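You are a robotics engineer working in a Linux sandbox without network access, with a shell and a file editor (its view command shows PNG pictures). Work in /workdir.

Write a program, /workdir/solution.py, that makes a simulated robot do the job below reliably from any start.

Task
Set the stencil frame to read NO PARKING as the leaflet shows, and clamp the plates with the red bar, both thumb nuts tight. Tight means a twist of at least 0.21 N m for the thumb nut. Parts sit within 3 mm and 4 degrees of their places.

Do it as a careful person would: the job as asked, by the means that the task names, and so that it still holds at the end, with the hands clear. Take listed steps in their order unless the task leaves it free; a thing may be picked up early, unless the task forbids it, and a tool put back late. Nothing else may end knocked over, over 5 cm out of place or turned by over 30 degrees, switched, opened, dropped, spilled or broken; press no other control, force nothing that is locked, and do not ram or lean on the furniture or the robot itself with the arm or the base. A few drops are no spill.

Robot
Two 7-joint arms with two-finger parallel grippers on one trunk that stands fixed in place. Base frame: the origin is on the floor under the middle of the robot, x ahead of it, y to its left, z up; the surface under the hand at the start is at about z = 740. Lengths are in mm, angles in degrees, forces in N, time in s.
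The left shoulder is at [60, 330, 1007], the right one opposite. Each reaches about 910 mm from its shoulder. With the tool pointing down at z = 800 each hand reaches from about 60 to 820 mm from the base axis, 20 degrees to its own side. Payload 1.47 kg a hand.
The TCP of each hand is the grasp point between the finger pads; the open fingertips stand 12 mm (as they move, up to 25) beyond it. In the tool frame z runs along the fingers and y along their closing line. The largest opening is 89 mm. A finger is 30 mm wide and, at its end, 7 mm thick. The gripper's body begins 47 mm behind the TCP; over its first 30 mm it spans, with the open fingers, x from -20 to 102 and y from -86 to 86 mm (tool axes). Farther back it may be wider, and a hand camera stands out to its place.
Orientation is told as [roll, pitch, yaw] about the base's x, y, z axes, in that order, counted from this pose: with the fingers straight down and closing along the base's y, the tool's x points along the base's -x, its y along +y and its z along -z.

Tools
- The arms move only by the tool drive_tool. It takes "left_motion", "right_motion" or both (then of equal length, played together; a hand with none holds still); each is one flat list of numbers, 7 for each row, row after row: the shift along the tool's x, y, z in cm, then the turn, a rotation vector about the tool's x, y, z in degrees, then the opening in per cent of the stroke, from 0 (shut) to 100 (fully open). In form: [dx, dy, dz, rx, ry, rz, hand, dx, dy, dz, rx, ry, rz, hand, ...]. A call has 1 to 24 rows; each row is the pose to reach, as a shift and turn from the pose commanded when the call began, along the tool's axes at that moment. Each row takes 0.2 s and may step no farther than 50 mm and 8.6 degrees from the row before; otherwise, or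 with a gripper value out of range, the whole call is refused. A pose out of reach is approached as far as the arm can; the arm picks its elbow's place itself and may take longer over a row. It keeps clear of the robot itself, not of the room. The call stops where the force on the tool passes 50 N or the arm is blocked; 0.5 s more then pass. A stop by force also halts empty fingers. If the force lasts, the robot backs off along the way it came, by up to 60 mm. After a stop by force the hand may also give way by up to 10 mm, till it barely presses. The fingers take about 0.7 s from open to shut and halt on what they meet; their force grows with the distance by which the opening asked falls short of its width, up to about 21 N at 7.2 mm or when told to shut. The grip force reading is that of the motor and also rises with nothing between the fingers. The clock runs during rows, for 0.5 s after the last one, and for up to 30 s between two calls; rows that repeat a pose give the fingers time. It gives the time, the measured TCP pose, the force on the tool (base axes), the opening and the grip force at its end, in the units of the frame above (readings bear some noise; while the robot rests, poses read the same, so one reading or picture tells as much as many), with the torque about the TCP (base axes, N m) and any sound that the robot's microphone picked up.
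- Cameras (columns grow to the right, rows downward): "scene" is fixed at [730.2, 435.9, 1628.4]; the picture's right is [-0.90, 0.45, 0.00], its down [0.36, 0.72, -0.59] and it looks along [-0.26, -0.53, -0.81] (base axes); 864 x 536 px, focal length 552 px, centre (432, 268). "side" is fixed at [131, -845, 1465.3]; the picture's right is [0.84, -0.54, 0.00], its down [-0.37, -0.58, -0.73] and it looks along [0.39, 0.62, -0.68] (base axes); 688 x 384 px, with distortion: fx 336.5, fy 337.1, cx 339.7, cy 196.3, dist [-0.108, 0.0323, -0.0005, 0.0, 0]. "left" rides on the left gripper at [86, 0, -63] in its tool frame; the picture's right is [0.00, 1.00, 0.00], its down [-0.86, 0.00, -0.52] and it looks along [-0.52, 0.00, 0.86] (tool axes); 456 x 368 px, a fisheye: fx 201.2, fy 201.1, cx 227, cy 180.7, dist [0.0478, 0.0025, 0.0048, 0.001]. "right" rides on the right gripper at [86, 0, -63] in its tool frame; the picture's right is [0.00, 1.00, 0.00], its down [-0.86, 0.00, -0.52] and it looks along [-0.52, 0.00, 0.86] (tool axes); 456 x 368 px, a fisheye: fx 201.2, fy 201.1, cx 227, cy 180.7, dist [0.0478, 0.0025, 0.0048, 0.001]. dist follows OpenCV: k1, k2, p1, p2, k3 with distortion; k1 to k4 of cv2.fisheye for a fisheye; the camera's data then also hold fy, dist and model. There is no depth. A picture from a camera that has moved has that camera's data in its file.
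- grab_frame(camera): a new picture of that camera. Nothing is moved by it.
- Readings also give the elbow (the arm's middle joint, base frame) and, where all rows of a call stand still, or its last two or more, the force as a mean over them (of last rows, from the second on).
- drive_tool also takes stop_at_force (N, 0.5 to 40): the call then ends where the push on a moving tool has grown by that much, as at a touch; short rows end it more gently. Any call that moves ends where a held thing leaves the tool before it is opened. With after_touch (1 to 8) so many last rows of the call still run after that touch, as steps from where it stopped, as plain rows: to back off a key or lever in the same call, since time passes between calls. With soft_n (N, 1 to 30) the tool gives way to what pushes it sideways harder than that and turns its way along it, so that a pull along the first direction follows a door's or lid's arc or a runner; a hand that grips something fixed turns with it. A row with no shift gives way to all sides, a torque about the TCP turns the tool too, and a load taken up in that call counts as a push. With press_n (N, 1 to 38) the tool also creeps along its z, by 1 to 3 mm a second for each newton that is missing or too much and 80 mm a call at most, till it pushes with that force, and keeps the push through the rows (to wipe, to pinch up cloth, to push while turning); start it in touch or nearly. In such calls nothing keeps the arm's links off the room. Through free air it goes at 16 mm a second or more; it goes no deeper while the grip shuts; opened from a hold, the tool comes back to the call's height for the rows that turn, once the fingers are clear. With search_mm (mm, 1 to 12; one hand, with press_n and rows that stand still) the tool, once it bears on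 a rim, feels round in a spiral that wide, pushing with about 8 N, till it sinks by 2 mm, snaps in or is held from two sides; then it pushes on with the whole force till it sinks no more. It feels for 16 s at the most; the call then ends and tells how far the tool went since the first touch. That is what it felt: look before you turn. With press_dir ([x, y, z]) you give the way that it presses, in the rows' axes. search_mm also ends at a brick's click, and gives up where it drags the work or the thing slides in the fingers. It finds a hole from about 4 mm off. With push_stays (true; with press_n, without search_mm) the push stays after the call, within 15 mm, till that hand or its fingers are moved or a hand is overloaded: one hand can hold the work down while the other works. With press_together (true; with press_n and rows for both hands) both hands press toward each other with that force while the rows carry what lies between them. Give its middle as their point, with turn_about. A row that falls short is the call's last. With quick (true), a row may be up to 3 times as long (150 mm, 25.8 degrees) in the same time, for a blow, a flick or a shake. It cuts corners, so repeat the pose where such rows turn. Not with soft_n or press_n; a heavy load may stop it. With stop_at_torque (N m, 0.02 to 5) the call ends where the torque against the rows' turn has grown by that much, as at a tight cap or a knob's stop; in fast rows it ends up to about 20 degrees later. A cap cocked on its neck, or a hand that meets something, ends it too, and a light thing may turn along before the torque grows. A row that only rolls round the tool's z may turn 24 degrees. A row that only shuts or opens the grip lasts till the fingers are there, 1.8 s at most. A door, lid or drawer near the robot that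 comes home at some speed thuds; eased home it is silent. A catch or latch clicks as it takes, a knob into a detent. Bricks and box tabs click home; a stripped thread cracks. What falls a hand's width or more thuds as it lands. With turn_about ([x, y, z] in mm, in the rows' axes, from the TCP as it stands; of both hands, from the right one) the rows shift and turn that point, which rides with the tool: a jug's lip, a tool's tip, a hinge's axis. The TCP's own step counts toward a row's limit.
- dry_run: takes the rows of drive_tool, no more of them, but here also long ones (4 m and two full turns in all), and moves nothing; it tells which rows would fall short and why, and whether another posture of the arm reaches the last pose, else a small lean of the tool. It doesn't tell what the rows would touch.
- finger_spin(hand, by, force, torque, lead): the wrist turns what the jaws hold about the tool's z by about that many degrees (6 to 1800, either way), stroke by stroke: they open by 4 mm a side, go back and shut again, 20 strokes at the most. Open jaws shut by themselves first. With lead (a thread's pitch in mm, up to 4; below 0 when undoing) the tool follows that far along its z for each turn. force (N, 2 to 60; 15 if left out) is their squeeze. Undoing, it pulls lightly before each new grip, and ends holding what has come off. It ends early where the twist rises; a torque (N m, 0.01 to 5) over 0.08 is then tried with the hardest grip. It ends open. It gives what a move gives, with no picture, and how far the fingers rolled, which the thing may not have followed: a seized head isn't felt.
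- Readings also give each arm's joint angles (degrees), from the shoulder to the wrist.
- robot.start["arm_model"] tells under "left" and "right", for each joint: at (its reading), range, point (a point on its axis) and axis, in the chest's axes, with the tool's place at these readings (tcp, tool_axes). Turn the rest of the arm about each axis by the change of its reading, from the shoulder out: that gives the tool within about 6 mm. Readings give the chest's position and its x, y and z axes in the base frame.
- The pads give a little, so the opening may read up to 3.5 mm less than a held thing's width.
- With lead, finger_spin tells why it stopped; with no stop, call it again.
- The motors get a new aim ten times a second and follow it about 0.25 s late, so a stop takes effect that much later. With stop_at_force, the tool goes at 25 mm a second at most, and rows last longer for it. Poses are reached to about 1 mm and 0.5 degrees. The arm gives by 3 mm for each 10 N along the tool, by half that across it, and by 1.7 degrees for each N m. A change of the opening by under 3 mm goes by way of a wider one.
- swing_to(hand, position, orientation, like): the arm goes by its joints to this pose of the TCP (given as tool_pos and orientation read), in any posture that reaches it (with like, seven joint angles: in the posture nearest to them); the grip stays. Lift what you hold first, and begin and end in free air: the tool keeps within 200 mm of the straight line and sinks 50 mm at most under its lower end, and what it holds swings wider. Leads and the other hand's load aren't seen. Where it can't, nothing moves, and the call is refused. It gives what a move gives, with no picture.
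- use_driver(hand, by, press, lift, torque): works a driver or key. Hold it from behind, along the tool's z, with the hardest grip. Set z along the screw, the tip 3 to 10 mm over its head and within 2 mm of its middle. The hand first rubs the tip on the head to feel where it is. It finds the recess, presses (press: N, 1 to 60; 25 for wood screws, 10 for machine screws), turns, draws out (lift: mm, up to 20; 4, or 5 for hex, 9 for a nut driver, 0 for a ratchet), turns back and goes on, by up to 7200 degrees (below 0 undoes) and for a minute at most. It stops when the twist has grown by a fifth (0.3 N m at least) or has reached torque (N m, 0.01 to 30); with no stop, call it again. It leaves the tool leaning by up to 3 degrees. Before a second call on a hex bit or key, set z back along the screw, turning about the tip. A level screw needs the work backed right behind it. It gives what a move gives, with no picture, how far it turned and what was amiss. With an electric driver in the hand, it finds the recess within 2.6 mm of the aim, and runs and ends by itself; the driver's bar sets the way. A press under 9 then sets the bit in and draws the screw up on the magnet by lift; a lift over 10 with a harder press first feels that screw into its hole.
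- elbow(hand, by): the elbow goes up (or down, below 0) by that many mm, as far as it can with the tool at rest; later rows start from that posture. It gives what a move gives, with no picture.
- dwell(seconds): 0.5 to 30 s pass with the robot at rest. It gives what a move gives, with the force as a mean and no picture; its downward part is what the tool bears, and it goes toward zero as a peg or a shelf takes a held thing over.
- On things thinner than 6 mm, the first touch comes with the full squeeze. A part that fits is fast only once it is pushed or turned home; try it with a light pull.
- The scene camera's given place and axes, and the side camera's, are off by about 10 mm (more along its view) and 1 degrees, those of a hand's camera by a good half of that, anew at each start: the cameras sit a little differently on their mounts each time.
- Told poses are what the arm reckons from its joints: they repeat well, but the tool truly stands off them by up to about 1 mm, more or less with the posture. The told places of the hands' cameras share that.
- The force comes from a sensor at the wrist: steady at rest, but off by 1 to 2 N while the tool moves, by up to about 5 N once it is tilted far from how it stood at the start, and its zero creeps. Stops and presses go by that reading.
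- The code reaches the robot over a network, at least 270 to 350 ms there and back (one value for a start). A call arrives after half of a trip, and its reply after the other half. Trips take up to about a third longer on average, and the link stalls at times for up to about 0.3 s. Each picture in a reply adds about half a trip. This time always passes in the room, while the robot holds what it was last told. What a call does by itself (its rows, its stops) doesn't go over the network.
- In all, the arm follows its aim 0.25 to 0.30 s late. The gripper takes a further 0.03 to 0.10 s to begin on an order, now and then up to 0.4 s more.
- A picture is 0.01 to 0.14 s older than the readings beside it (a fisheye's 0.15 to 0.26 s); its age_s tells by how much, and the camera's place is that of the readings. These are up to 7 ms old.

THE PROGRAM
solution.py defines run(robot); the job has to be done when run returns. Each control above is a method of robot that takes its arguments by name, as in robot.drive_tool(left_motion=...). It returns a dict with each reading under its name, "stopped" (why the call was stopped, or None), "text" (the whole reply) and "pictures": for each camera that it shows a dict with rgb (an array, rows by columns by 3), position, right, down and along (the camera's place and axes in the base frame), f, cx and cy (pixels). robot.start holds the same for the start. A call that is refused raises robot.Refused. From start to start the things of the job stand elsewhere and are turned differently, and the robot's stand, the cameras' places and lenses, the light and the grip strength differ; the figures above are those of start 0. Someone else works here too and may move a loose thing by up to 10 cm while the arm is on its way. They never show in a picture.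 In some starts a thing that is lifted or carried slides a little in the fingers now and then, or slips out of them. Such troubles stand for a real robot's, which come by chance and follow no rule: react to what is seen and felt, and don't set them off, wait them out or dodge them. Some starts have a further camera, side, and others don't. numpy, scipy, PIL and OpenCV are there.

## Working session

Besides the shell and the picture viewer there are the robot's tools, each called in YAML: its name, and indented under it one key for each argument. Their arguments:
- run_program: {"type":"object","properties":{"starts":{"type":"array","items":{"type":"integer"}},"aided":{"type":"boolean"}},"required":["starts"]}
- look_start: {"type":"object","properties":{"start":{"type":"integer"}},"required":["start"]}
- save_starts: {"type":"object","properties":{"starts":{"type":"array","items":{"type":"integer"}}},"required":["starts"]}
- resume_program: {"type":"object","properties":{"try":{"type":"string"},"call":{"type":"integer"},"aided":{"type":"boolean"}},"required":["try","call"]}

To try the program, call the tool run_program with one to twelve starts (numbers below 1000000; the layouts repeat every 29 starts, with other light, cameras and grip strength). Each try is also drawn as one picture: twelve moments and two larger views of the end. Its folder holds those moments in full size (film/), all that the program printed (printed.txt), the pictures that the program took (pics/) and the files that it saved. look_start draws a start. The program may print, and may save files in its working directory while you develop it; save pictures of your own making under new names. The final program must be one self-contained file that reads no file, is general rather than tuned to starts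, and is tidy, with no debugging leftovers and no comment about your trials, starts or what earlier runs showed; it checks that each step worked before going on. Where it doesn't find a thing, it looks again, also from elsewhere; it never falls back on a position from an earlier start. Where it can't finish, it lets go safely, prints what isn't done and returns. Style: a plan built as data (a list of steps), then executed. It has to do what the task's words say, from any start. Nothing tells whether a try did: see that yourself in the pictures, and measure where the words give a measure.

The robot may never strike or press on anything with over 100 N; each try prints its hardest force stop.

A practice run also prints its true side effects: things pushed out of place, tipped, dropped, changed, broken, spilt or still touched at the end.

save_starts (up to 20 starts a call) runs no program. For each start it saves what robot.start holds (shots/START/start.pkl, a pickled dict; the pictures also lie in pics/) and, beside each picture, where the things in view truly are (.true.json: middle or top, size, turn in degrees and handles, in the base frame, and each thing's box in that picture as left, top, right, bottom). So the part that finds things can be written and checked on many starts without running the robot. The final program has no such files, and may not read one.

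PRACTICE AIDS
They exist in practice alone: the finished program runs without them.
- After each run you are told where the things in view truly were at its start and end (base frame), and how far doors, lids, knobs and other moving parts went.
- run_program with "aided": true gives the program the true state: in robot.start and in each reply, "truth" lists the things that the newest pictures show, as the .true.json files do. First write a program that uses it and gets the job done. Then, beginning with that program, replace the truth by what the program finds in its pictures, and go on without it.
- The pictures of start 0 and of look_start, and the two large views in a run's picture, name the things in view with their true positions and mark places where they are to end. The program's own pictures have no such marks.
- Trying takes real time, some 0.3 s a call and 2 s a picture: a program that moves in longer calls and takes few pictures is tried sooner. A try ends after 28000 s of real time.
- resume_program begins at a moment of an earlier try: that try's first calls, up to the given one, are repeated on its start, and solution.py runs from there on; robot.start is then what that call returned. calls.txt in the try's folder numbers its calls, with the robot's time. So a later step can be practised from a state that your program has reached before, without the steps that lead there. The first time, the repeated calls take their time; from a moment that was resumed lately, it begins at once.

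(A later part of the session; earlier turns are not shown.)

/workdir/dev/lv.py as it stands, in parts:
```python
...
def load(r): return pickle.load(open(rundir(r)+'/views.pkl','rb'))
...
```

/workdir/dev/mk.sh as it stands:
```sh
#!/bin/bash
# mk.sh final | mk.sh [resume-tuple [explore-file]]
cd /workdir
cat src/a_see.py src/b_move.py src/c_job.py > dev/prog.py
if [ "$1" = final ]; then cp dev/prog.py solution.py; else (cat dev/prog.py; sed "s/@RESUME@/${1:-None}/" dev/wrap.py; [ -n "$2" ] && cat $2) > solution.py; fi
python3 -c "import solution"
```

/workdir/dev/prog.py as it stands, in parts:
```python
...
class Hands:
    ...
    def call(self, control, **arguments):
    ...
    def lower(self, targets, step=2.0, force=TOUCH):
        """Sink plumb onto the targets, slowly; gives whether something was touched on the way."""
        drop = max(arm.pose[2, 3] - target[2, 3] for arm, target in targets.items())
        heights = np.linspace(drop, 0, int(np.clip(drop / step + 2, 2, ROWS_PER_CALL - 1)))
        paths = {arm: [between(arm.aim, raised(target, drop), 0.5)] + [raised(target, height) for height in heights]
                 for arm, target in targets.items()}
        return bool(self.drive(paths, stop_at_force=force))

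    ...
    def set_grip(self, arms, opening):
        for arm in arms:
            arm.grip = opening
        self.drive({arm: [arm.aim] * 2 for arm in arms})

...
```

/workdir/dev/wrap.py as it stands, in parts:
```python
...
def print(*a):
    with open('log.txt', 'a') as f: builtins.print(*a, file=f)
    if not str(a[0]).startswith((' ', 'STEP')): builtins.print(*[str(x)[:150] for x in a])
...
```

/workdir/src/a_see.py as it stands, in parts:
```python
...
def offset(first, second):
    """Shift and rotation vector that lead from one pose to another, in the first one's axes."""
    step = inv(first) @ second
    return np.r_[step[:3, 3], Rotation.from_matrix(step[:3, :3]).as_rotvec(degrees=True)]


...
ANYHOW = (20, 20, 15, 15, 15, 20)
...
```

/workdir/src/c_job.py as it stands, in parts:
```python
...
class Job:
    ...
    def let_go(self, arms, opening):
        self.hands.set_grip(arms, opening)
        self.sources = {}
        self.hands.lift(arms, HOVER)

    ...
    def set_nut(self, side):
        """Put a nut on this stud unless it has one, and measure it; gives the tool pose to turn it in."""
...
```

```bash
cd /workdir; sed -n 1,300p src/c_job.py
```

```text
# ----------------------------------------------------------------------------------------- the job

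HOVER = 45.0
TRIES = 8
SIGHT_ERROR = 2.0
NUT_SEAT_HEIGHT = TABLE + 23.0
SNUG, TIGHT = 0.1, 0.3  # N m
NUDGES = (0, 1.3, -1.3, 2.6, -2.6, 3.9, -3.9)  # along the text, to feel for a plate's pocket
SEATED = (5.0, 2.3, 6.5, 5.0, 6.3, 3.0)  # how far off a fitted part may seem, along and about x, y and z

# Places to look from: ahead of the frame, to the arm's own side of it, height, winding of the wrist.
NEAR_LOOKOUTS = [(20, 270, 260, 35), (10, 70, 190, 80), (-10, 240, 140, 180), (10, 380, 190, 270)]
FAR_LOOKOUTS = [(130, 420, 200, 35), (30, 60, 200, 35), (0, 430, 200, 270), (-60, 300, 200, 180)]


@dataclass
class Grasp:
    hold: np.ndarray  # the tool's pose in the part's axes
    opening: float
    lean: float
    slack: tuple  # how far the part may slide in the fingers
    direct: bool  # whether the part can be fitted in this grasp, not only fetched


def grasp_at(point, yaw, lean, opening, slack, direct=True):
    """A grasp with the lowest corners of the fingertips level with this point of the part."""
    sine = np.sin(np.radians(lean))
    tips = pose(point, (0, 0, yaw)) @ pose((-8 * sine, 0, 13 * abs(sine)))
    hold = tips @ pose(turn=(0, lean, 0)) @ DOWN @ pose((0, 0, -fingertip(0)))
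    return Grasp(hold, opening, abs(lean), slack, direct)


LEANS = range(-25, 46, 5)  # a positive lean raises the camera
GRASPS = {
    PLATE: [grasp_at((0, TAB_Y, 8), yaw, lean, 22, (5, 0.5, 5, 0.5, 8, 0.3)) for yaw in (0, 180) for lean in LEANS]
    + [grasp_at((0, TAB_Y, 4), yaw, lean, 52, (0.5, 5, 5, 8, 0.5, 3), False) for yaw in (90, 270) for lean in LEANS],
    NUT: [grasp_at((0, 0, 5), yaw, lean, 42, (3, 3, 0.3, 1, 1, 0.1), not lean)
          for yaw in range(0, 360, 15) for lean in (0, -20, 20)],
}
BAR_GRASPS = {side: [grasp_at((-side * x, 0, 7), 90 - side * 90, lean, 34, (10, 3, 1, 1, 0.3, 1))
                     for x in range(125, 246, 15) for lean in range(-20, 21, 10)] for side in (-1, 1)}


def rightwards(bar):
    """Of the two poses that describe how the bar lies, the one whose x points to the robot's right."""
    return bar if bar[1, 0] < 0 else bar @ pose(turn=(0, 0, 180))


def seated(found, goal):
    return found.support > 0.6 and np.all(np.abs(offset(goal, found.pose)) < SEATED)


def spanning(left, right):
    """The pose of the bar with its holes at these points."""
    along = unit(right - left)
    across = unit(np.cross((0, 0, 1), along))
    result = pose((left + right) / 2)
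    result[:3, :3] = np.c_[along, across, np.cross(along, across)]
    return result


class Job:
    def __init__(self, robot):
        self.hands = Hands(robot)
        self.arms = self.hands.arms
        self.frame = None
        self.leaflet = None
        self.loose = []
        self.fitted = {}
        self.sources = {}  # where each loaded hand stood as it took its part

    # ---- what stands where

    def screens(self, *but):
        """The (pose, boxes) pairs of all that may hide a part or stand in a finger's way."""
        parts = [part for part in [*self.loose, *self.fitted.values()] if part not in but]
        return [(part.pose, part.shape.boxes) for part in parts]

    def fixed_screens(self):
        fitted = [(part.pose, part.shape.boxes) for part in self.fitted.values()]
        return [(self.leaflet, LEAFLET.boxes), (self.frame, FRAME.screens), *fitted]

    def other(self, arm):
        return next(other for other in self.arms if other is not arm)

    def arm_for(self, where):
        """The arm on whose side of the frame's middle this place lies."""
        return max(self.arms, key=lambda arm: arm.side * (where[1, 3] - self.frame[1, 3]))

    def tall_things(self, arm):
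        things = [(self.other(arm).pose, [((-60, 105), (-75, 75), (-330, 25))])]
        if self.leaflet is not None:
            things.append((self.leaflet, [((-215, 215), (0, 300), (-175, 0))]))
        return things

    def lookout(self, arm, ahead, aside, height, winding):
        x, y, _ = self.frame[:3, 3]
        return arm.upright((max(x, 410) + ahead, y + arm.side * aside, TABLE + height), winding)

    def facing_frame(self, arm, place):
        """The upright tool pose at this place that has the camera most nearly over the frame."""
        mark = self.frame @ pose((0.97 * placed(inv(self.frame), place)[0], 50, 0))
        tools = [arm.upright(place, winding) for winding in range(35, 330, 5)]
        return min(tools, key=lambda tool: apart(tool @ CAMERA_MOUNT, mark))

    def park(self, arm):
        place = arm.upright((390, self.frame[1, 3] / 2 + arm.side * 500, TABLE + 170), 120)
        if apart(arm.pose, place) > 10:
            self.hands.travel(arm, place, self.tall_things(arm))

    def go(self, arm, target, load=()):
        other = self.other(arm)
        if min(other.side * (other.pose[1, 3] - where[1, 3]) for where in (arm.pose, target)) < 380:
            self.park(other)
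        self.hands.travel(arm, target, self.tall_things(arm), load)

    def notice(self, views, near=None):
        """Enter the loose parts that these views show."""
        screens = self.fixed_screens()
        found = find_plates(views, screens, near) + find_nuts(views, screens, near)
        if "bar" not in self.fitted and not any(part.name == "bar" for part in self.loose):
            found += find_bar(views, screens)
        for part in found:
            def same(other):
                return other.shape is part.shape and apart(other.pose, part.pose) < 20
            if not any(map(same, self.fitted.values())):
                self.loose = [other for other in self.loose if not same(other)] + [part]

    def seek(self, name):
        """The loose parts of this name; looks round if none is known."""
        lookouts = [(arm, place) for places in (FAR_LOOKOUTS, NEAR_LOOKOUTS) for arm in self.arms for place in places]
        views = []
        while not any(part.name == name for part in self.loose):
            require(lookouts, "the part is nowhere to be seen")
            arm, place = lookouts.pop(0)
            arm.grip = FULL_OPENING
            self.go(arm, self.lookout(arm, *place))
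            views.append(self.hands.look(arm))
            self.notice(views)
        return [part for part in self.loose if part.name == name]

    def note_fitted(self, key, part, where):
        self.loose.remove(part)
        self.fitted[key], part.pose = part, where

    def look_round(self, arm, near):
        """Look from higher up at a place where a part has gone missing."""
        azimuth, distance = arm.stance(near @ DOWN)[:2]
        winding = np.clip(arm.stance(arm.pose)[3], 35, 325)
        places = [arm.pose_at(azimuth, reach, TABLE + 170, winding) for reach in np.arange(np.clip(distance, 300, 640), 280, -20)]
        arm.grip = FULL_OPENING
        free = [place for place in places if clearance(place, hand_balls(arm.grip), self.tall_things(arm)) > 20]
        self.go(arm, free[0] if free else places[-1])
        self.notice([self.hands.look(arm)], near)

    def frame_in(self, view, held=None, where=None):
        """The frame's pose as this view shows it past a held part; takes note if the frame has shifted."""
        screens = self.screens(held, *(part for part in self.fitted.values() if part.shape is not NUT))
        screens += [(where, held.shape.boxes)] if held else []
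        guess = self.frame
        if "bar" in self.fitted:
            guess = fit(BAR, self.frame @ BAR_SEAT, [view], LYING, 20, screens).pose @ inv(BAR_SEAT)
            guess = on_table(*guess[:2, 3], yaw_of(guess))
        found = best_of(fit(assembly(self.fitted), guess, [view], NUDGED, span, screens) for span in (4, 10))
        if found.support < 0.6:
            found = max(found, find_frame(view, LYING, self.frame, self.fitted, screens),
                        key=lambda other: other.support - apart(other.pose, self.frame) / 500)
            require(found.support > 0.5, "the frame is not where it was")
        seen = on_table(*found.pose[:2, 3], yaw_of(found.pose))
        drift = apart(seen @ inv(self.frame) @ view.camera, view.camera)
        shift = between(self.frame, seen, 1 - SIGHT_ERROR / max(drift, SIGHT_ERROR)) @ inv(self.frame)
        self.frame = shift @ self.frame
        for part in self.fitted.values():
            part.pose = shift @ part.pose
        return found.pose

    # ---- picking and carrying

    def awkwardness(self, arm, grasp, where, obstacles):
        """How badly the hand stands when it holds a part at this pose; infinite if it cannot."""
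        tool, balls = where @ grasp.hold, hand_balls(grasp.opening)
        if not (arm.reaches(tool) and arm.reaches(raised(tool, HOVER))):
            return np.inf
        room = clearance(tool, balls, self.tall_things(arm)[1:])
        if room <= 0:
            return np.inf
        stretch, winding = arm.stretch(tool), arm.stance(tool)[3]
        excesses = [0.3 * (stretch - 600), 0.2 * (190 - stretch), 0.2 * (abs(winding - 180) - 120),
                    0.7 * (20 - arm.wrist_bend(tool)), 0.5 * (30 - room), 8 * (5 - clearance(tool, balls, obstacles)),
                    0.03 * arm.side * (self.frame[1, 3] - tool[1, 3])]
        return 0.4 * grasp.lean + sum(max(0.0, excess) for excess in excesses)

    def best_way(self, part, start, goal, direct=True):
        """The easiest way to bring a part from one pose to another: cost, arm, grasp and last pose."""
        obstacles = self.screens(part) + [(self.frame, FRAME.boxes)]
        facing = {arm: self.facing_frame(arm, goal[:3, 3]) for arm in self.arms}
        ways = [(np.inf, None, None, goal)]
        for arm, grasp in product(self.arms, GRASPS[part.shape]):
            cost = self.awkwardness(arm, grasp, start, obstacles) if grasp.direct or not direct else np.inf
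            if cost < np.inf:
                end = goal
                if part.shape is NUT:
                    end = pose(goal[:3, 3], (0, 0, yaw_of(facing[arm]) - yaw_of(grasp.hold)))
                cost += self.awkwardness(arm, grasp, end, [] if direct else obstacles)
                windings = [arm.stance(tool)[3] for tool in (arm.pose, start @ grasp.hold, end @ grasp.hold)]
                ways.append((cost + 0.01 * np.abs(np.diff(windings)).sum(), arm, grasp, end))
        return min(ways, key=lambda way: way[0])

    def best_stopover(self, part, goal):
        """The easiest way to a free spot on the table from which the part can be taken on to its goal."""
        obstacles = self.screens(part) + [(self.frame, FRAME.boxes)] + self.tall_things(self.arms[0])[1:]
        footprint = np.array([(0, 0, 0, norm(corners(part.shape.boxes)[:, :2], axis=1).max())])
        steps = product(range(-120, 241, 20), range(-450, 451, 30))
        spots = [on_table(*(self.frame[:2, 3] + step), 0) for step in steps]
        spots = [spot for spot in spots if clearance(spot, footprint, obstacles) > 12]
        shoulders = [pose(self.arm_for(where).shoulder) for where in (part.pose, goal)]
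        spots.sort(key=lambda spot: max(520, *(apart(spot, shoulder) for shoulder in shoulders))
                   + 0.1 * apart(spot, part.pose))
        ways = [(np.inf, None, None, goal)]
        for spot, yaw in product(spots[:12:2], range(0, 360, 45)):
            cost, arm, grasp, stop = self.best_way(part, part.pose, spot @ pose(turn=(0, 0, yaw)), direct=False)
            if cost < min(way[0] for way in ways):
                ways.append((cost + self.best_way(part, stop, goal)[0], arm, grasp, stop))
        return min(ways, key=lambda way: way[0])

    def confirm(self, part, views):
        """Measure a loose part from close by; gives whether it is the same and about where it was."""
        screens, former = self.fixed_screens(), (part.name, part.pose)
        if part.shape is PLATE:
            found = identify_plate(part.pose, views, screens)
        else:
            fitted = best_of(loose_fits(part.shape, part.pose, views, screens))
            found = Part(part.name, part.shape, fitted.pose) if fitted.support > 0.55 else None
        if found is None:
            self.loose.remove(part)
            self.look_round(views[0].arm, part.pose)
            return False
        part.name, part.pose = found.name, found.pose
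        return part.name == former[0] and norm(offset(former[1], part.pose)) < 12

    def take(self, targets):
        """Sink onto these grasps, shut the fingers and lift."""
        require(not self.hands.lower(targets, step=5), "the fingers met something")
        self.hands.set_grip(targets, 0)
        require(all(arm.holds_something() for arm in targets), "the fingers closed on nothing")
        self.sources = {arm: arm.pose for arm in targets}
        self.hands.lift(targets, HOVER)

    def pick(self, arm, part, grasp):
        """Take a loose part and lift it; gives its pose in the tool's axes."""
        arm.grip = grasp.opening
        self.go(arm, raised(part.pose @ grasp.hold, HOVER))
        require(self.confirm(part, [self.hands.look(arm)]), "the part does not lie where it was seen")
        self.take({arm: part.pose @ grasp.hold})
        held = inv(self.sources[arm]) @ part.pose
        held[1, 3] = inv(grasp.hold)[1, 3]
        return held

    def carry(self, arm, part, grasp, held, goal):
        """Bring the held part over a pose; gives a view from there and how the part now sits."""
        try:
            self.go(arm, raised(goal, HOVER) @ inv(held), placed(held, corners(part.shape.boxes)))
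        finally:
            part.pose = on_table(*(arm.pose @ held)[:2, 3], yaw_of(arm.pose @ held))
        view = self.hands.look(arm)
        found = best_of(fit(part.shape, view.tool @ held, [view], grasp.slack, span, self.screens(part))
                        for span in (3, 6, 12))
        require(found.support > 0.5, "the part is no longer in the fingers")
        return view, inv(view.tool) @ found.pose

    def let_go(self, arms, opening):
        self.hands.set_grip(arms, opening)
        self.sources = {}
        self.hands.lift(arms, HOVER)

    def fetch(self, name, goal):
        """Pick a part up in a grasp that suits its goal, moving it closer first if there is none."""
        part = max(self.seek(name), key=lambda part: self.arm_for(goal).side * part.pose[1, 3])
        cost, arm, grasp, end = self.best_way(part, part.pose, goal)
        if cost > 30:
            detour, helper, first_grasp, stop = self.best_stopover(part, goal)
            if detour + 15 < cost:
                _, held = self.carry(helper, part, first_grasp, self.pick(helper, part, first_grasp), stop)
                self.hands.move({helper: raised(stop, 10) @ inv(held)})
                self.hands.lower({helper: raised(stop, -3) @ inv(held)})
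                self.let_go([helper], first_grasp.opening)
                cost, arm, grasp, end = self.best_way(part, part.pose, goal)
        require(arm, "no hand can take the part where it lies")
        return arm, part, grasp, self.pick(arm, part, grasp), end

    def bring_back(self):
        """Bring the held part back over the place where it was taken."""
        targets = {arm: raised(source, HOVER) for arm, source in self.sources.items()}
        self.hands.lift(targets, max(2, *(target[2, 3] - arm.pose[2, 3] for arm, target in targets.items())))
        if len(targets) == 1:
            self.go(*targets.popitem())
        else:
            self.hands.move(targets, step=15)
```

```bash
cd /workdir; sed -n 300,560p src/c_job.py; cat dev/wrap.py
```

```text
            self.hands.move(targets, step=15)

    def recover(self):
        """Set down whatever the hands hold, where it came from if they can, and raise them."""
        if self.sources and all(arm.holds_something() for arm in self.sources):
            with suppress(Trouble):
                self.bring_back()
        self.sources = {}
        loaded = [arm for arm in self.arms if arm.holds_something()]
        if loaded:
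            self.hands.lower({arm: raised(arm.pose, TABLE + fingertip(0) + 3 - arm.pose[2, 3]) for arm in loaded})
            self.hands.set_grip(loaded, max(arm.opening for arm in loaded) + 14)
        for arm in self.arms:
            if arm.pose[2, 3] < TABLE + 85:
                self.hands.lift([arm], TABLE + 90 - arm.pose[2, 3])

    # ---- the steps

    def locate_frame(self):
        for x, y, winding in ((430, 300, 35), (430, 200, 90), (380, 420, 60)):
            fits = []
            for arm in self.arms:
                self.hands.swing(arm, arm.upright((x, arm.side * y, TABLE + 260), winding))
            for arm in self.arms:
                fits.append(find_frame(self.hands.look(arm), UNCALIBRATED))
            if min(found.support for found in fits) > 0.5 and norm(offset(fits[0].pose, fits[1].pose)) < 45:
                middle = between(fits[0].pose, fits[1].pose, 0.5)
                self.frame = on_table(*middle[:2, 3], yaw_of(middle))
                return
        raise Trouble("the frame is nowhere to be seen")

    def survey(self):
        views, frames = [], []
        for arm in self.arms:
            sightings = []
            self.park(self.other(arm))
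            for lookout in NEAR_LOOKOUTS:
                self.hands.swing(arm, self.lookout(arm, *lookout))
                views.append(self.hands.look(arm))
                guesses = [self.frame @ pose(shift) for shift in product(range(-20, 21, 10), (-12, 0, 12), [0])]
                found = best_of(fit(FRAME, guess, views[-1:], UNCALIBRATED, 8) for guess in guesses)
                if found.support > 0.55 and apart(found.pose, self.frame) < 35:
                    sightings.append((views[-1], found.pose))
            require(len(sightings) >= 3, "the frame shows too seldom")
            frames.append(calibrate(arm, sightings))
            self.frame = between(frames[0], frames[-1], 0.5)
        leaflet = find_leaflet(views)
        require(leaflet.support > 0.4, "the leaflet is nowhere to be seen")
        self.leaflet = leaflet.pose
        self.notice(views)

    def feel_for_pocket(self, arm, goal, held):
        """Set the held plate down here and there till it sinks between the dividers."""
        def touch_down(nudge):
            seat = goal @ pose((nudge, 0, 0)) @ inv(held)
            self.hands.move({arm: raised(seat, 11)}, step=10)
            self.hands.lower({arm: raised(seat, -3)})
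            return arm.pose[2, 3] - seat[2, 3]

        heights = []
        for nudge in NUDGES:
            heights.append(touch_down(nudge))
            if heights[-1] < 2 or np.ptp(heights) > 3:
                break
        if heights[-1] > min(heights) + 2:
            touch_down(NUDGES[np.argmin(heights)])

    def set_plate(self, index):
        arm, plate, grasp, held, goal = self.fetch(TEXT[index], self.frame @ pocket(index))
        beside = [goal @ pose((shift, 0, 0)) for shift in (45, 30, 15) if held[0, 0] < 0]
        beside = [where for where in beside if arm.reaches(raised(where, HOVER) @ inv(held))]
        view, held = self.carry(arm, plate, grasp, held, [*beside, goal][0])
        plate.pose = goal = self.frame_in(view, plate, view.tool @ held) @ pocket(index)
        self.hands.move({arm: raised(goal, 38) @ inv(held)})
        self.feel_for_pocket(arm, goal, held)
        self.let_go([arm], 14)

        found = fit_anyhow(PLATE, goal, [self.hands.look(arm)], self.fixed_screens())
        plate.pose = found.pose
        require(seated(found, goal), "the plate does not lie in its pocket")
        self.note_fitted(index, plate, self.frame @ pocket(index))

    def check_text(self):
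        """Read the plates in the frame, and set again those that are amiss."""
        for index in range(len(TEXT)):
            if index not in self.fitted:
                self.set_plate(index)
        for half in (range(5), range(5, 10)):
            middle = self.frame @ pocket(half[2]) @ pose((0, -70, 110))
            arm = self.arm_for(middle)
            arm.grip = FULL_OPENING
            self.go(arm, self.facing_frame(arm, middle[:3, 3]))
            view = self.hands.look(arm)
            frame = self.frame_in(view)
            for index in half:
                plate, goal = self.fitted.pop(index), frame @ pocket(index)
                found = fit_anyhow(PLATE, goal, [view], self.fixed_screens())
                letter, _ = read_letter(found.pose, [view], self.fixed_screens())
                if seated(found, goal) and letter == TEXT[index]:
                    self.fitted[index] = plate
                else:
                    self.loose.append(plate)
        require(len(self.fitted) == len(TEXT), "a plate is amiss")

    def pick_bar(self, bar):
        """Both hands take the bar, each with its camera over one hole; gives their poses in its axes."""
        bar.pose, goal = rightwards(bar.pose), rightwards(self.frame @ BAR_SEAT)
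        obstacles = self.screens(bar) + [(self.frame, FRAME.boxes)]
        grasps, views = {}, []
        for arm in self.arms:
            costs = [self.awkwardness(arm, grasp, bar.pose, obstacles) + self.awkwardness(arm, grasp, goal, [])
                     + 0.1 * abs(abs((grasp.hold @ CAMERA_MOUNT)[0, 3]) - STUD_X) for grasp in BAR_GRASPS[arm.side]]
            require(min(costs) < np.inf, "the bar is out of reach")
            grasps[arm] = BAR_GRASPS[arm.side][np.argmin(costs)]
        for arm in sorted(self.arms, key=lambda arm: arm.side * (arm.pose[1, 3] - self.frame[1, 3])):
            arm.grip = grasps[arm].opening
            self.hands.travel(arm, raised(bar.pose @ grasps[arm].hold, HOVER), self.tall_things(arm))
            views.append(self.hands.look(arm))
        require(self.confirm(bar, views), "the bar does not lie where it was seen")
        self.take({arm: bar.pose @ grasp.hold for arm, grasp in grasps.items()})
        return {arm: inv(bar.pose) @ source for arm, source in self.sources.items()}

    def lay_bar(self):
        bar = self.seek("bar")[0]
        holds = self.pick_bar(bar)
        beside = rightwards(self.frame @ BAR_SEAT @ pose((0, -40, HOVER - 3)))
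        way = paced(lambda share: between(raised(bar.pose, HOVER), beside, share), step=25, turn=2)
        self.hands.follow({arm: [where @ hold for where in way] for arm, hold in holds.items()})

        holes, studs = [], []
        for arm in self.arms:
            view = self.hands.look(arm)
            found = fit(BAR, view.tool @ inv(holds[arm]), [view], BAR_GRASPS[arm.side][0].slack)
            require(found.support > 0.5, "the bar is no longer in the fingers")
            frame = self.frame_in(view, bar, found.pose)
            holes.append(placed(found.pose, (-arm.side * STUD_X, 0, 0)))
            studs.append(placed(rightwards(frame @ BAR_SEAT), (-arm.side * STUD_X, 0, 0)))
        goal = spanning(*studs)
        seats = {arm: goal @ inv(spanning(*holes)) @ arm.pose for arm in self.arms}

        def over_seats(height):
            return {arm: raised(seat, height) for arm, seat in seats.items()}

        def gap():
            return max(arm.pose[2, 3] - seat[2, 3] for arm, seat in seats.items())

        self.hands.move(over_seats(42), step=15)
        self.hands.move(over_seats(35))
        self.hands.lower(over_seats(-3), force=8)
        if gap() > 20:
            self.hands.wiggle(self.arms, 3.5)
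            self.hands.lower(over_seats(-3), force=8)
        require(gap() < 20, "the bar does not go over the studs")
        self.let_go(self.arms, 32)

        found = fit(BAR, goal, [self.hands.look(arm) for arm in self.arms], LYING, 4)
        bar.pose = found.pose
        require(seated(found, goal), "the bar does not lie on the plates")
        self.note_fitted("bar", bar, self.frame @ BAR_SEAT)

    def thread_nut(self, side):
        arm, nut, grasp, held, goal = self.fetch("nut", self.frame @ stud(side))
        view, held = self.carry(arm, nut, grasp, held, raised(goal, -20))
        goal[:3, 3] = (self.frame_in(view, nut, view.tool @ held) @ stud(side))[:3, 3]

        def on_stud():
            require(arm.holds_something(), "the nut is no longer in the fingers")
            return offset(goal, arm.pose @ held)[2] < -3

        self.hands.move({arm: raised(goal, 5) @ inv(held)}, step=10)
        self.hands.lower({arm: raised(goal, -8) @ inv(held)}, step=1)
        if not on_stud():
            self.hands.press(arm)
        if not on_stud():
            self.hands.press(arm, search_mm=4)
        require(on_stud(), "the nut does not go on the stud")
        self.note_fitted(("nut", side), nut, arm.pose @ held)
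        self.sources = {}
        self.hands.spin(arm, 450, SNUG)
        self.let_go([arm], grasp.opening)

    def set_nut(self, side):
        """Put a nut on this stud unless it has one, and measure it; gives the tool pose to turn it in."""
        if ("nut", side) not in self.fitted:
            self.thread_nut(side)
        nut, grasp = self.fitted["nut", side], GRASPS[NUT][0]
        arm = self.arm_for(nut.pose)
        arm.grip = grasp.opening
        self.go(arm, raised(self.facing_frame(arm, (nut.pose @ grasp.hold)[:3, 3]), 25))
        view = self.hands.look(arm)
        x, y, _ = (self.frame_in(view) @ stud(side))[:3, 3]
        found = fit(NUT, pose((x, y, nut.pose[2, 3])), [view], (0.3, 0.3, 10, 0.3, 0.3, 0.1))
        if found.support < 0.3:
            del self.fitted["nut", side]
        require(found.support > 0.6 and norm(found.pose[:2, 3] - (x, y)) < 3, "the nut is not on its stud")
        nut.pose = pose(found.pose[:3, 3])
        return arm, nut, self.facing_frame(arm, (nut.pose @ grasp.hold)[:3, 3])

    def turn_nut(self, side, torque, play=-np.inf):
        """Screw a nut down till it takes this torque, or has only this much play over the bar."""
        resists = False
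        for _ in range(6):
            arm, nut, tool = self.set_nut(side)
            gap = nut.pose[2, 3] - NUT_SEAT_HEIGHT
            if resists or gap < play + 0.5:
                require(gap < 2, "the nut binds above the bar")
                return
            require(not self.hands.lower({arm: tool}, step=5), "the fingers met something")
            resists = self.hands.spin(arm, min(900, 360 * (gap - play) / THREAD_PITCH), torque)
            self.hands.lift([arm], 25)
        raise Trouble("the nut does not go down")

    def withdraw(self):
        for arm in self.arms:
            self.hands.lift([arm], 40)
            self.park(arm)


# The studs stand beyond the plates, so a nut that bears alone would lever the bar's other end up.
PLAN = [
    ("find the frame", Job.locate_frame),
    ("find the parts", Job.survey),
    *((f"set plate {index + 1}, '{letter}'", Job.set_plate, index) for index, letter in enumerate(TEXT)),
    ("check the text", Job.check_text),
    ("lay the bar over the studs", Job.lay_bar),
    ("set the first nut on its stud", Job.set_nut, -1),
    ("run the first nut down", Job.turn_nut, -1, SNUG, 0.7),
    ("set the second nut on its stud", Job.set_nut, 1),
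    ("run the second nut down", Job.turn_nut, 1, SNUG),
    ("tighten the first nut", Job.turn_nut, -1, TIGHT),
    ("tighten the second nut", Job.turn_nut, 1, TIGHT),
    ("check that the first nut is still tight", Job.turn_nut, -1, TIGHT),
    ("check that the second nut is still tight", Job.turn_nut, 1, TIGHT),
    ("take the hands away", Job.withdraw),
]


def carry_out(job, title, action, *arguments):
    """Try a step till it works; gives whether it did."""
    for _ in range(TRIES):
        try:
            action(job, *arguments)
            return True
        except Trouble as trouble:
            print(f"{title}: {trouble}")
        try:
            job.recover()
        except Trouble as trouble:
            print(f"letting go: {trouble}")
    return False


def run(robot):
    job = Job(robot)
    for number, step in enumerate(PLAN):
        if not carry_out(job, *step):
            print("Not done:", "; ".join(title for title, *_ in PLAN[number:]))
            return
    print(f"The frame reads {TEXT} and is clamped.")


# ==== development wrapper
import pickle, time, os, sys, traceback
np.set_printoptions(precision=2, suppress=True, linewidth=200)
RESUME = @RESUME@
import builtins
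def print(*a):
    with open('log.txt', 'a') as f: builtins.print(*a, file=f)
    if not str(a[0]).startswith((' ', 'STEP')): builtins.print(*[str(x)[:150] for x in a])
LOG = dict(views=[], calls=0, clock=0.0)
SH = dict(PLATE=PLATE, BAR=BAR, NUT=NUT, FRAME=FRAME, LEAFLET=LEAFLET)
def shname(s): return [k for k, v in SH.items() if v is s][0] if any(v is s for v in SH.values()) else 'FRAME'
def p6(w): return np.r_[w[:3, 3], Rotation.from_matrix(w[:3, :3]).as_euler('xyz', degrees=True)]
class Spy:
    def __init__(s, r): s.r = r; s.start = r.start; s.Refused = r.Refused
    def __getattr__(s, name):
        def f(**kw):
            LOG['calls'] += 1
            rep = getattr(s.r, name)(**kw)
            LOG['clock'] = rep.get('clock', LOG['clock'])
            who = [fr.name for fr in traceback.extract_stack()[-6:-1] if fr.name not in ('call', 'drive', 'carry_out', 'run', 'g', 'look')]
            if name != 'grab_frame':
                hs = [h for h in ('left', 'right') if h + '_motion' in kw or kw.get('hand') == h]
                print(f"  c{LOG['calls']} t{LOG['clock']} {name[:5]} {'>'.join(who[-3:])}", *[f"{h[0]} {rep[h+'_tool_pos']} {rep[h+'_orientation']} F{rep[h+'_wrist_force']} T{rep[h+'_torque']} o{rep[h+'_opening']}/{rep[h+'_finger_force']} q{np.round(rep[h+'_joint angles']).astype(int)}" for h in hs], ('STOP ' + str(rep['stopped']).replace('the force on the tool changed by as much as was asked','touch').split('; the commanded')[0]) if rep['stopped'] else '')
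                extra = [l for l in rep['text'].split('\n') if not l.startswith(('left_', 'right_', 'clock', 'chest', 'left joints', 'right joints', 'stopped in'))]
                if extra: print('   TEXT', ' | '.join(extra))
            return rep
        return f
_look = Hands.look
def look(self, arm):
    rep = self.robot.grab_frame(camera=arm.name); pic = rep['pictures'][arm.name]
    LOG['views'].append(dict(pic=pic, name=arm.name, pose=arm.pose, opening=arm.opening, mount=arm.mount, truth=rep.get('truth'), call=LOG['calls'], who=sys._getframe(1).f_code.co_name, fits=[]))
    print(f"  c{LOG['calls']} view {len(LOG['views'])-1} {arm.name} {LOG['views'][-1]['who']}")
    return View(pic, arm)
Hands.look = look
_ra = Arm.reckon_aim
def ra(self, path, stopped):
    e = p6(self.pose @ DOWN) - p6(path[-1] @ DOWN); print(f"   miss {self.name[0]} {e}"); _ra(self, path, stopped)
Arm.reckon_aim = ra
_fit = fit
def fit(shape, guess, views, slack, span=6.0, screens=()):
    r = _fit(shape, guess, views, slack, span, screens)
    names = [fr.name for fr in traceback.extract_stack()]
    if not any(n.startswith('find_') for n in names):
        print(f"   fit {shname(shape)} {r.support:.2f} d{offset(guess, r.pose)} at{p6(r.pose)}")
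        if LOG['views']: LOG['views'][-1]['fits'].append((shname(shape), guess, r.pose, r.support, slack, span, list(screens)))
    return r
def state(job):
    P = lambda p: (p.name, shname(p.shape), p.pose)
    return dict(frame=job.frame, leaflet=job.leaflet, loose=[P(p) for p in job.loose], fitted={k: P(p) for k, p in job.fitted.items()}, mounts=[a.mount for a in job.arms], grips=[a.grip for a in job.arms], calls=LOG['calls'])
def run(robot):
    job = Job(Spy(robot)); first = 0; states = {}; t0 = time.time()
    if RESUME:
        first = RESUME[1]; s = pickle.load(open(f'/workdir/runs/{RESUME[0]}/states.pkl', 'rb'))[first]
        P = lambda t: Part(t[0], SH[t[1]], t[2])
        job.frame, job.leaflet, job.loose, job.fitted = s['frame'], s['leaflet'], [P(t) for t in s['loose']], {k: P(t) for k, t in s['fitted'].items()}
        for a, m, g in zip(job.arms, s['mounts'], s['grips']): a.mount, a.grip = m, g
        LOG['calls'] = s['calls']
    try:
        if 'explore' in globals(): return explore(job)
        for number, step in list(enumerate(PLAN))[first:]:
            states[number] = state(job)
            print(f"STEP {number} {step[0]} after call {LOG['calls']} t={LOG['clock']} real={time.time()-t0:.0f}")
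            if not carry_out(job, *step):
                print('GAVE UP'); break
            if number == 1:
                print(' mounts', *[offset(CAMERA_MOUNT, a.mount) for a in job.arms]); print(' frame', p6(job.frame), 'leaflet', p6(job.leaflet))
                print(' parts', [(p.name, *np.round(p6(p.pose)[[0, 1, 5]]).astype(int).tolist()) for p in job.loose])
        else:
            states[len(PLAN)] = state(job); print(f"ALL DONE calls {LOG['calls']} t={LOG['clock']} real={time.time()-t0:.0f}")
    finally:
        pickle.dump(states, open('states.pkl', 'wb'))
        for v in LOG['views']: v['pic'] = dict(v['pic'], rgb=cv2.imencode('.png', np.asarray(v['pic']['rgb']))[1])
        pickle.dump(LOG['views'], open('views.pkl', 'wb'))
```

```bash
cd /workdir; cat dev/t21.py; ls runs | tail -40; cat dev/lg.sh; cat dev/x2.py; cat dev/ed.py
```

```text
from lv import *
from multiprocessing import Pool
import time
def one(d):
    r=d.split('/')[-1]; L=load(r); S=states(r); F=S[2]['frame']; out=[]
    base=[(S[2]['leaflet'],LEAFLET.boxes),(F,FRAME.screens)]
    for i,e in enumerate(L):
        n=max(k for k in S if S[k]['calls']<e['call'])
        if e['who']=='set_plate' and n<12: idx=[n-2]; fitted=range(n-2); G=F
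        elif e['who']=='check_text': idx=range(5) if e['name']=='left' else range(5,10); fitted=range(10); G=fit(assembly(fitted),F,[mk(e)],NUDGED,4).pose
        else: continue
        v=mk(e)
        for k in idx:
            scr=base+[(F@pocket(j),PLATE.boxes) for j in fitted if j!=k]
            c=fit_anyhow(PLATE,G@pocket(k),[v],scr); l=read_letter(c.pose,[v],scr)
            out.append((f'{r[2:]}:{i}',e['who'],np.r_[c.support,offset(G@pocket(k),c.pose),l[1]*(l[0]==TEXT[k])]))
    return out
if __name__=='__main__':
    r='015_start5'; L=load(r); S=states(r); F=S[2]['frame']
    for i in (32,33,38,39,63,66,67,73,74,75,80,81,82,83):
        idx=6 if i<60 else 9; v=mk(L[i]); scr=[(S[2]['leaflet'],LEAFLET.boxes),(F,FRAME.screens)]+[(F@pocket(k),PLATE.boxes) for k in range(idx)]; t=time.time()
        print(i,L[i]['who'],[(p.name,offset(F@pocket(idx),p.pose).round(1)) for p in find_plates([v],scr,F@pocket(idx)) if abs(offset(F,p.pose)[1])<60],round(time.time()-t,1))
    R=sum(Pool(2).map(one,sorted(glob.glob('/workdir/runs/01[145]*'))),[])
    for w in('set_plate','check_text'):
        A=np.array([r[2] for r in R if r[1]==w]); print(w,len(A)); print(np.percentile(np.abs(A),[2,50,90],axis=0))
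        for n,ww,a in R:
            if ww==w and (np.any(np.abs(a[1:7])>(4,2.0,5,4,4.5,2.5)) or a[0]<.75 or a[-1]<.6): print(n,a)
011_start28
011_start5
012_start14
013_start5
014_start1
014_start11
014_start12
014_start13
014_start17
014_start3
014_start4
014_start5
014_start6
014_start7
014_start8
014_start9
015_start15
015_start16
015_start18
015_start19
015_start20
015_start22
015_start23
015_start25
015_start26
015_start5
015_start6
015_start8
016_start18
016_start23
016_start27
016_start290
016_start292
016_start299
016_start300
016_start304
016_start311
016_start314
016_start318
016_start5
#!/bin/bash
# lg.sh run step [lines]
awk -v s="STEP $2 " 'index($0,"STEP")==1{f=index($0,s)==1} f' $(ls -d /workdir/runs/$1* | head -1)/log.txt | sed -E 's/ +/ /g; s/, /,/g; s/\[ /[/g; s/ \]/]/g' | cut -c1-${4:-220} | head -${3:-60}
def explore(job):
    arm=job.arms[0]; arm.grip=0
    for by in (150,150):
        r=job.hands.call('elbow',hand='left',by=by); print(r['clock'],r['left_elbow'],r['left_tool_pos'],r['left_orientation'],r['left_joint angles']); print(r['stopped'])
    job.hands.lift([arm],10)
def edit(path, *pairs):
    path='/workdir/'+path; s=open(path).read()
    for a,b in zip(pairs[::2],pairs[1::2]):
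        if isinstance(a,tuple):
            i=s.index(a[0]); j=s.index(a[1],i+1) if a[1] else len(s); s=s[:i]+b+s[j:]
        else:
            assert s.count(a)==1,(s.count(a),a); s=s.replace(a,b)
    open(path,'w').write(s)
```

```bash
cd /workdir; ls runs/016_start5; grep -n "STEP" runs/016_start5/log.txt; tail -30 runs/016_start5/log.txt | cut -c1-330
```

```text
calls.txt
film
film.png
log.txt
pics
printed.txt
solution.py
states.pkl
views.pkl
1:STEP 0 find the frame after call 0 t=0.0 real=0
8:STEP 1 find the parts after call 4 t=3.8 real=18
160:STEP 2 set plate 1, 'N' after call 22 t=45.5 real=94
224:STEP 3 set plate 2, 'O' after call 43 t=91.3 real=163
334:STEP 4 set plate 3, ' ' after call 81 t=164.7 real=317
374:STEP 5 set plate 4, 'P' after call 94 t=185.3 real=366
414:STEP 6 set plate 5, 'A' after call 107 t=210.5 real=414
456:STEP 7 set plate 6, 'R' after call 121 t=237.0 real=466
506:STEP 8 set plate 7, 'K' after call 139 t=271.7 real=539
550:STEP 9 set plate 8, 'I' after call 154 t=301.0 real=591
590:STEP 10 set plate 9, 'N' after call 167 t=324.3 real=637
677:STEP 11 set plate 10, 'G' after call 190 t=375.7 real=734
721:STEP 12 check the text after call 205 t=400.4 real=782
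882:STEP 13 lay the bar over the studs after call 236 t=466.7 real=892
934:STEP 14 set the first nut on its stud after call 253 t=498.3 real=953
975:STEP 15 run the first nut down after call 269 t=558.2 real=1059
1011:STEP 16 set the second nut on its stud after call 282 t=672.6 real=1363
1048:STEP 17 run the second nut down after call 296 t=726.6 real=1518
1084:STEP 18 tighten the first nut after call 309 t=859.6 real=1937
1105:STEP 19 tighten the second nut after call 316 t=888.2 real=2013
1126:STEP 20 check that the first nut is still tight after call 323 t=907.5 real=2064
1147:STEP 21 check that the second nut is still tight after call 330 t=927.1 real=2123
1168:STEP 22 take the hands away after call 337 t=947.0 real=2182
  c331 t928.9 drive go>travel>follow r [526.8, -416.5, 815.8] [0.1, -0.1, -175.5] F[-0.3, 0.1, -0.3] T[-0.02, -0.05, 0.03] o41.1/0.0 q[  2  14 -12 127   5  40 -18] 
   miss r [ 0.67  0.68 -0.68  0.1  -0.1   0.09]
  c332 view 79 right set_nut
   fit BAR 0.33 d[  1.78 -10.3    0.    -0.    -0.     2.36] at[ 515.17 -147.41  746.5    -0.     -0.    -87.16]
   fit FRAME 0.81 d[ 1.77 10.62 -1.23  0.03  0.13 -2.78] at[ 560.12 -146.96  738.77    0.02    0.13  -89.95]
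   fit FRAME 0.81 d[ 1.77 10.6  -1.21  0.03  0.13 -2.78] at[ 560.11 -146.96  738.79    0.02    0.13  -89.94]
   fit NUT 0.94 d[-0.04  0.34  0.28 -0.08 -0.08  0.  ] at[ 526.02 -417.74  761.76   -0.08   -0.08    0.  ]
  c333 t931.7 drive turn_nut>lower r [526.0, -417.6, 791.8] [0.1, -0.1, -175.5] F[-0.2, 0.1, -0.4] T[-0.02, -0.06, 0.02] o41.1/0.0 q[  1  17 -12 127   6  36 -19] 
   miss r [-0.02  0.14  0.04  0.1  -0.1   0.16]
  c334 t944.0 finge turn_nut>spin r [526.1, -414.6, 792.2] [-0.2, 0.1, 164.4] F[-0.2, 0.2, -0.2] T[-0.03, -0.04, 0.01] o42.5/0.0 q[  4  17 -14 128   8  36   0] STOP the twist at the wrist rose to the torque asked for
   TEXT fingers rolled: 10.0 | strokes: 2 | stopped: the twist at the wrist rose to the torque asked for
  c335 t945.3 drive lift>move>follow r [525.6, -414.6, 817.4] [-0.2, 0.1, 164.4] F[-0.1, 0.1, 0.0] T[-0.01, -0.03, 0.01] o42.5/0.0 q[  5  14 -15 127   6  39   1] 
   miss r [-0.5  0.   0.2  0.   0.   0. ]
  c336 t947.0 drive go>travel>follow r [525.7, -417.6, 817.0] [-0.1, 0.1, -175.6] F[-0.2, 0.2, -0.1] T[-0.02, -0.03, 0.01] o42.5/0.1 q[  2  14 -12 127   5  40 -19] 
   miss r [-0.32  0.14  0.24 -0.1   0.1   0.06]
  c337 view 80 right set_nut
   fit BAR 0.33 d[ 1.23 -9.47  0.   -0.    0.    2.35] at[ 516.08 -147.18  746.5    -0.      0.    -87.27]
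   fit FRAME 0.81 d[ 1.87  9.75 -1.28  0.02  0.14 -2.71] at[ 560.17 -146.95  738.72    0.02    0.14  -89.98]
   fit FRAME 0.81 d[ 1.87  9.76 -1.24  0.02  0.14 -2.71] at[ 560.18 -146.94  738.76    0.02    0.14  -89.98]
   fit NUT 1.00 d[-0.08  0.37 -0.3  -0.08 -0.09 -0.  ] at[ 525.87 -417.67  761.46   -0.08   -0.09    0.  ]
STEP 22 take the hands away after call 337 t=947.0 real=2182
  c338 t948.9 drive lift>move>follow l [522.6, 126.6, 858.8] [0.0, -0.1, 176.6] F[1.0, -0.1, -0.7] T[-0.02, 0.17, -0.01] o41.1/0.0 q[ 10  15  15 118  -5  48  24] 
   miss l [ 0.74  0.1   0.35  0.   -0.07  0.4 ]
  c339 t952.6 drive park>travel>follow l [389.8, 426.7, 910.2] [0.3, 0.1, 136.5] F[0.8, 0.0, -0.5] T[-0.01, 0.14, 0.0] o41.1/0.1 q[-11 -20  -6 147  -2  54 -58] 
   miss l [-0.2  -0.45  0.2   0.3   0.1   0.08]
  c340 t954.2 drive lift>move>follow r [525.1, -417.4, 856.8] [-0.1, 0.1, -175.7] F[-0.5, -0.1, 0.3] T[0.01, -0.08, 0.01] o42.5/0.0 q[  2   9 -13 125   3  46 -17] 
   miss r [-0.87  0.32  0.   -0.08  0.09 -0.05]
  c341 t956.4 drive park>travel>follow r [389.4, -572.3, 910.4] [0.1, 0.1, -156.3] F[-0.2, 0.3, -0.3] T[-0.04, -0.05, 0.02] o42.5/0.2 q[-11  -8 -24 135  -4  52 -57] 
   miss r [-0.6   0.55  0.4   0.1   0.1   0.04]
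ALL DONE calls 341 t=956.4 real=2194
```

```bash
cd /workdir; cat > dev/x2.py <<'EOF'
def explore(job):
    H=job.hands
    for side,sense in ((1,1),(-1,-1)):
        arm,nut,tool=job.set_nut(side)
        H.lower({arm:tool},step=5)
        r=H.call('dwell',seconds=1); t0=np.array(r[arm.name+'_torque']); print('open',t0)
        H.set_grip([arm],0)
        r=H.call('dwell',seconds=1); print('shut',r[arm.name+'_torque'],r[arm.name+'_opening'],r[arm.name+'_finger_force'])
        y0=r[arm.name+'_orientation'][2]; out=[]
        for k in range(24):
            r=H.call('drive_tool',**{arm.name+'_motion':[0,0,0,0,0,sense*(0.5 if k<8 else 2),0]*2})
            out.append((round(r[arm.name+'_orientation'][2]-y0,1),round(r[arm.name+'_torque'][2]-t0[2],3)))
        builtins.print(side,sense,[(float(a),float(b)) for a,b in out])
        arm.aim=arm.pose
        job.let_go([arm],42)
EOF
dev/mk.sh "('016_start5',22)" dev/x2.py; sed -n '330,341p' runs/016_start5/calls.txt | cut -c1-150; grep -h "ALL DONE" runs/016*/log.txt; grep -H "STEP 22" runs/016*/log.txt
```

```text
330 927.4 s grab_frame
331 928.9 s drive_tool
332 929.2 s grab_frame
333 931.7 s drive_tool
334 944.0 s finger_spin
335 945.3 s drive_tool
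336 947.0 s drive_tool
337 947.2 s grab_frame
338 948.9 s drive_tool
339 952.6 s drive_tool
340 954.2 s drive_tool
341 956.4 s drive_tool
ALL DONE calls 304 t=938.8 real=2235
ALL DONE calls 293 t=891.3 real=2141
ALL DONE calls 275 t=848.3 real=1973
ALL DONE calls 311 t=903.4 real=2022
ALL DONE calls 301 t=909.5 real=2121
ALL DONE calls 289 t=893.2 real=2166
ALL DONE calls 308 t=898.9 real=2115
ALL DONE calls 340 t=959.8 real=2342
ALL DONE calls 271 t=848.1 real=2029
ALL DONE calls 287 t=955.6 real=2113
ALL DONE calls 275 t=849.2 real=1940
ALL DONE calls 341 t=956.4 real=2194
runs/016_start18/log.txt:STEP 22 take the hands away after call 300 t=930.1 real=2224
runs/016_start23/log.txt:STEP 22 take the hands away after call 289 t=882.7 real=2130
runs/016_start27/log.txt:STEP 22 take the hands away after call 271 t=839.8 real=1962
runs/016_start290/log.txt:STEP 22 take the hands away after call 306 t=893.4 real=2010
runs/016_start292/log.txt:STEP 22 take the hands away after call 297 t=900.3 real=2110
runs/016_start299/log.txt:STEP 22 take the hands away after call 285 t=884.9 real=2155
runs/016_start300/log.txt:STEP 22 take the hands away after call 304 t=890.5 real=2105
runs/016_start304/log.txt:STEP 22 take the hands away after call 336 t=951.7 real=2333
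runs/016_start311/log.txt:STEP 22 take the hands away after call 267 t=839.6 real=2018
runs/016_start314/log.txt:STEP 22 take the hands away after call 283 t=942.3 real=2097
runs/016_start318/log.txt:STEP 22 take the hands away after call 271 t=839.9 real=1929
runs/016_start5/log.txt:STEP 22 take the hands away after call 337 t=947.0 real=2182
```

```bash
cd /workdir/dev; cat lv.py; cat > t25.py <<'EOF'
# seat-check stats straight from the logged fits
from lv import *
for w in ('set_plate','check_text'):
    R=[]
    for d in sorted(glob.glob('/workdir/runs/016*')):
        r=d.split('/')[-1]; L=load(r)
        for i,e in enumerate(L):
            if e['who']!=w: continue
            F=[f for f in e['fits'] if f[0]=='PLATE' and tuple(f[4])==ANYHOW]
            for k in range(0,len(F) if w=='check_text' else 3,3):
                f=max(F[k:k+3],key=lambda f:f[3]); R.append((f'{r[4:]}:{i}:{k//3}',np.r_[f[3],offset(f[1],f[2])]))
    A=np.array([r[1] for r in R]); print(w,len(A)); print(np.percentile(A,[2,10,50,90,98],axis=0))
    for n,a in R:
        if np.any(np.abs(a[1:7])>(3,1.6,4,2.5,4,2)) or a[0]<.75: print(n,a)
EOF
python3 t25.py
```

```text
import sys,pickle,glob; sys.path.insert(0,'/workdir/dev')
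from prog import *
from types import SimpleNamespace as NS
np.set_printoptions(precision=2,suppress=True,linewidth=200)
SH = dict(PLATE=PLATE, BAR=BAR, NUT=NUT, FRAME=FRAME, LEAFLET=LEAFLET)
def p6(w): return np.r_[w[:3, 3], Rotation.from_matrix(w[:3, :3]).as_euler('xyz', degrees=True)]
def rundir(r): return sorted(glob.glob(f'/workdir/runs/{r}*'))[0]
def load(r): return pickle.load(open(rundir(r)+'/views.pkl','rb'))
def states(r): return pickle.load(open(rundir(r)+'/states.pkl','rb'))
def mk(e,mount=None):
    pic=dict(e['pic'],rgb=cv2.imdecode(e['pic']['rgb'],1))
    v=View(pic,NS(pose=e['pose'],opening=e['opening'],mount=e['mount'] if mount is None else mount,side=1 if e['name']=='left' else -1,name=e['name'])); v.rgb=pic['rgb']; return v
def draw(v,fits,z=2,span=1.0):
    im=cv2.resize(v.rgb[...,::-1],None,fx=z,fy=z,interpolation=cv2.INTER_CUBIC)
    for shape,where,screens in fits:
        cap={}
        def tr(frame,ev,arg):
            if ev=='return' and frame.f_code.co_name=='match_edges': cap.update(frame.f_locals)
        sys.setprofile(tr); v.match_edges(shape,where,span,screens); sys.setprofile(None)
        if 'found' not in cap: continue
        for px,f,m,sc in zip(cap['pixel'],cap['found'],cap['miss'],cap['scale'][:,0]):
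            cv2.circle(im,tuple(np.int32(((px+.5)*z-.5)*16)),20,(0,255,0) if f and abs(m)<.4+.6*sc else (255,0,255) if f else (0,0,255),-1,cv2.LINE_AA,4)
    return im
if __name__=='__main__':
    L=load(sys.argv[1]); ims=[]
    for i in sys.argv[2:]:
        e=L[int(i)]; best={}
        for f in e['fits']:
            if f[0] not in best or f[3]>=best[f[0]][3]: best[f[0]]=f
        ims.append(draw(mk(e),[(SH[f[0]],f[2],f[6]) for f in best.values()],2 if len(sys.argv)<5 else 1.5))
    if len(ims)>2:
        ims+=[0*ims[0]]*(len(ims)%2); im=np.vstack([np.hstack(ims[i:i+2]) for i in range(0,len(ims),2)])
    else: im=np.hstack(ims)
    cv2.imwrite('/workdir/v/a.png',im)
set_plate 122
[[ 0.88 -0.95 -1.12 -2.42 -2.36 -2.36 -1.07]
 [ 0.92 -0.53 -0.61 -1.1  -1.39 -1.26 -0.69]
 [ 1.    0.27  0.27  1.09  0.21 -0.    0.01]
 [ 1.    1.12  0.93  2.27  1.18  2.05  0.54]
 [ 1.    1.77  1.47  3.2   2.    4.06  0.91]]
start18:39:0 [ 0.96  0.99  1.19  2.28  2.01 -4.42 -0.14]
start18:42:0 [ 0.97  0.47 -0.33 -1.47 -1.4   4.58 -0.44]
start290:18:0 [ 0.87  0.19 -0.75  1.79  2.66 -0.42  0.25]
start290:28:0 [ 0.97  0.81 -0.99  2.35  2.52 -0.97 -1.39]
start290:42:0 [1.   0.5  1.62 4.02 0.6  0.63 0.11]
start299:43:0 [ 0.92  0.56  0.25  0.47  0.15  4.18 -0.22]
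start300:25:0 [ 0.97 -1.04  1.76  3.14  1.19  3.88 -0.42]
start5:16:0 [ 0.95 -0.25 -3.34  3.34 -3.3   0.53 -1.66]
start5:34:0 [ 0.94 -1.03  1.87  0.67  0.99  6.11 -0.68]
check_text 130
[[ 0.89 -1.76 -0.84 -1.31 -1.04 -2.21 -0.74]
 [ 0.94 -0.65 -0.3  -0.77 -0.35 -0.9  -0.47]
 [ 0.98  0.03  0.22  0.43  0.74  0.16 -0.07]
 [ 1.    0.83  0.54  1.45  1.92  1.45  0.25]
 [ 1.    1.5   0.68  2.65  3.2   2.79  0.58]]
start23:47:2 [ 0.98 -0.08  0.44  1.24  2.6  -0.14 -0.16]
start27:43:2 [ 1.   -0.13  0.5   1.58  2.54 -0.69  0.29]
start300:46:0 [ 0.84  3.33 -1.57  6.28  2.88 -5.18 -1.44]
start300:47:2 [ 1.   -0.1   0.57  2.04  3.2  -1.31  0.05]
start300:47:4 [ 0.92 -0.08 -0.05  2.29  1.85  4.12  0.56]
start5:48:1 [ 0.87 -1.82  3.33  5.21  4.62  5.81 -0.29]
start5:48:2 [ 1.   -0.63  0.49  1.71  3.42  0.26  0.33]
start5:54:3 [1.   0.17 0.54 1.27 3.21 1.81 0.19]
```

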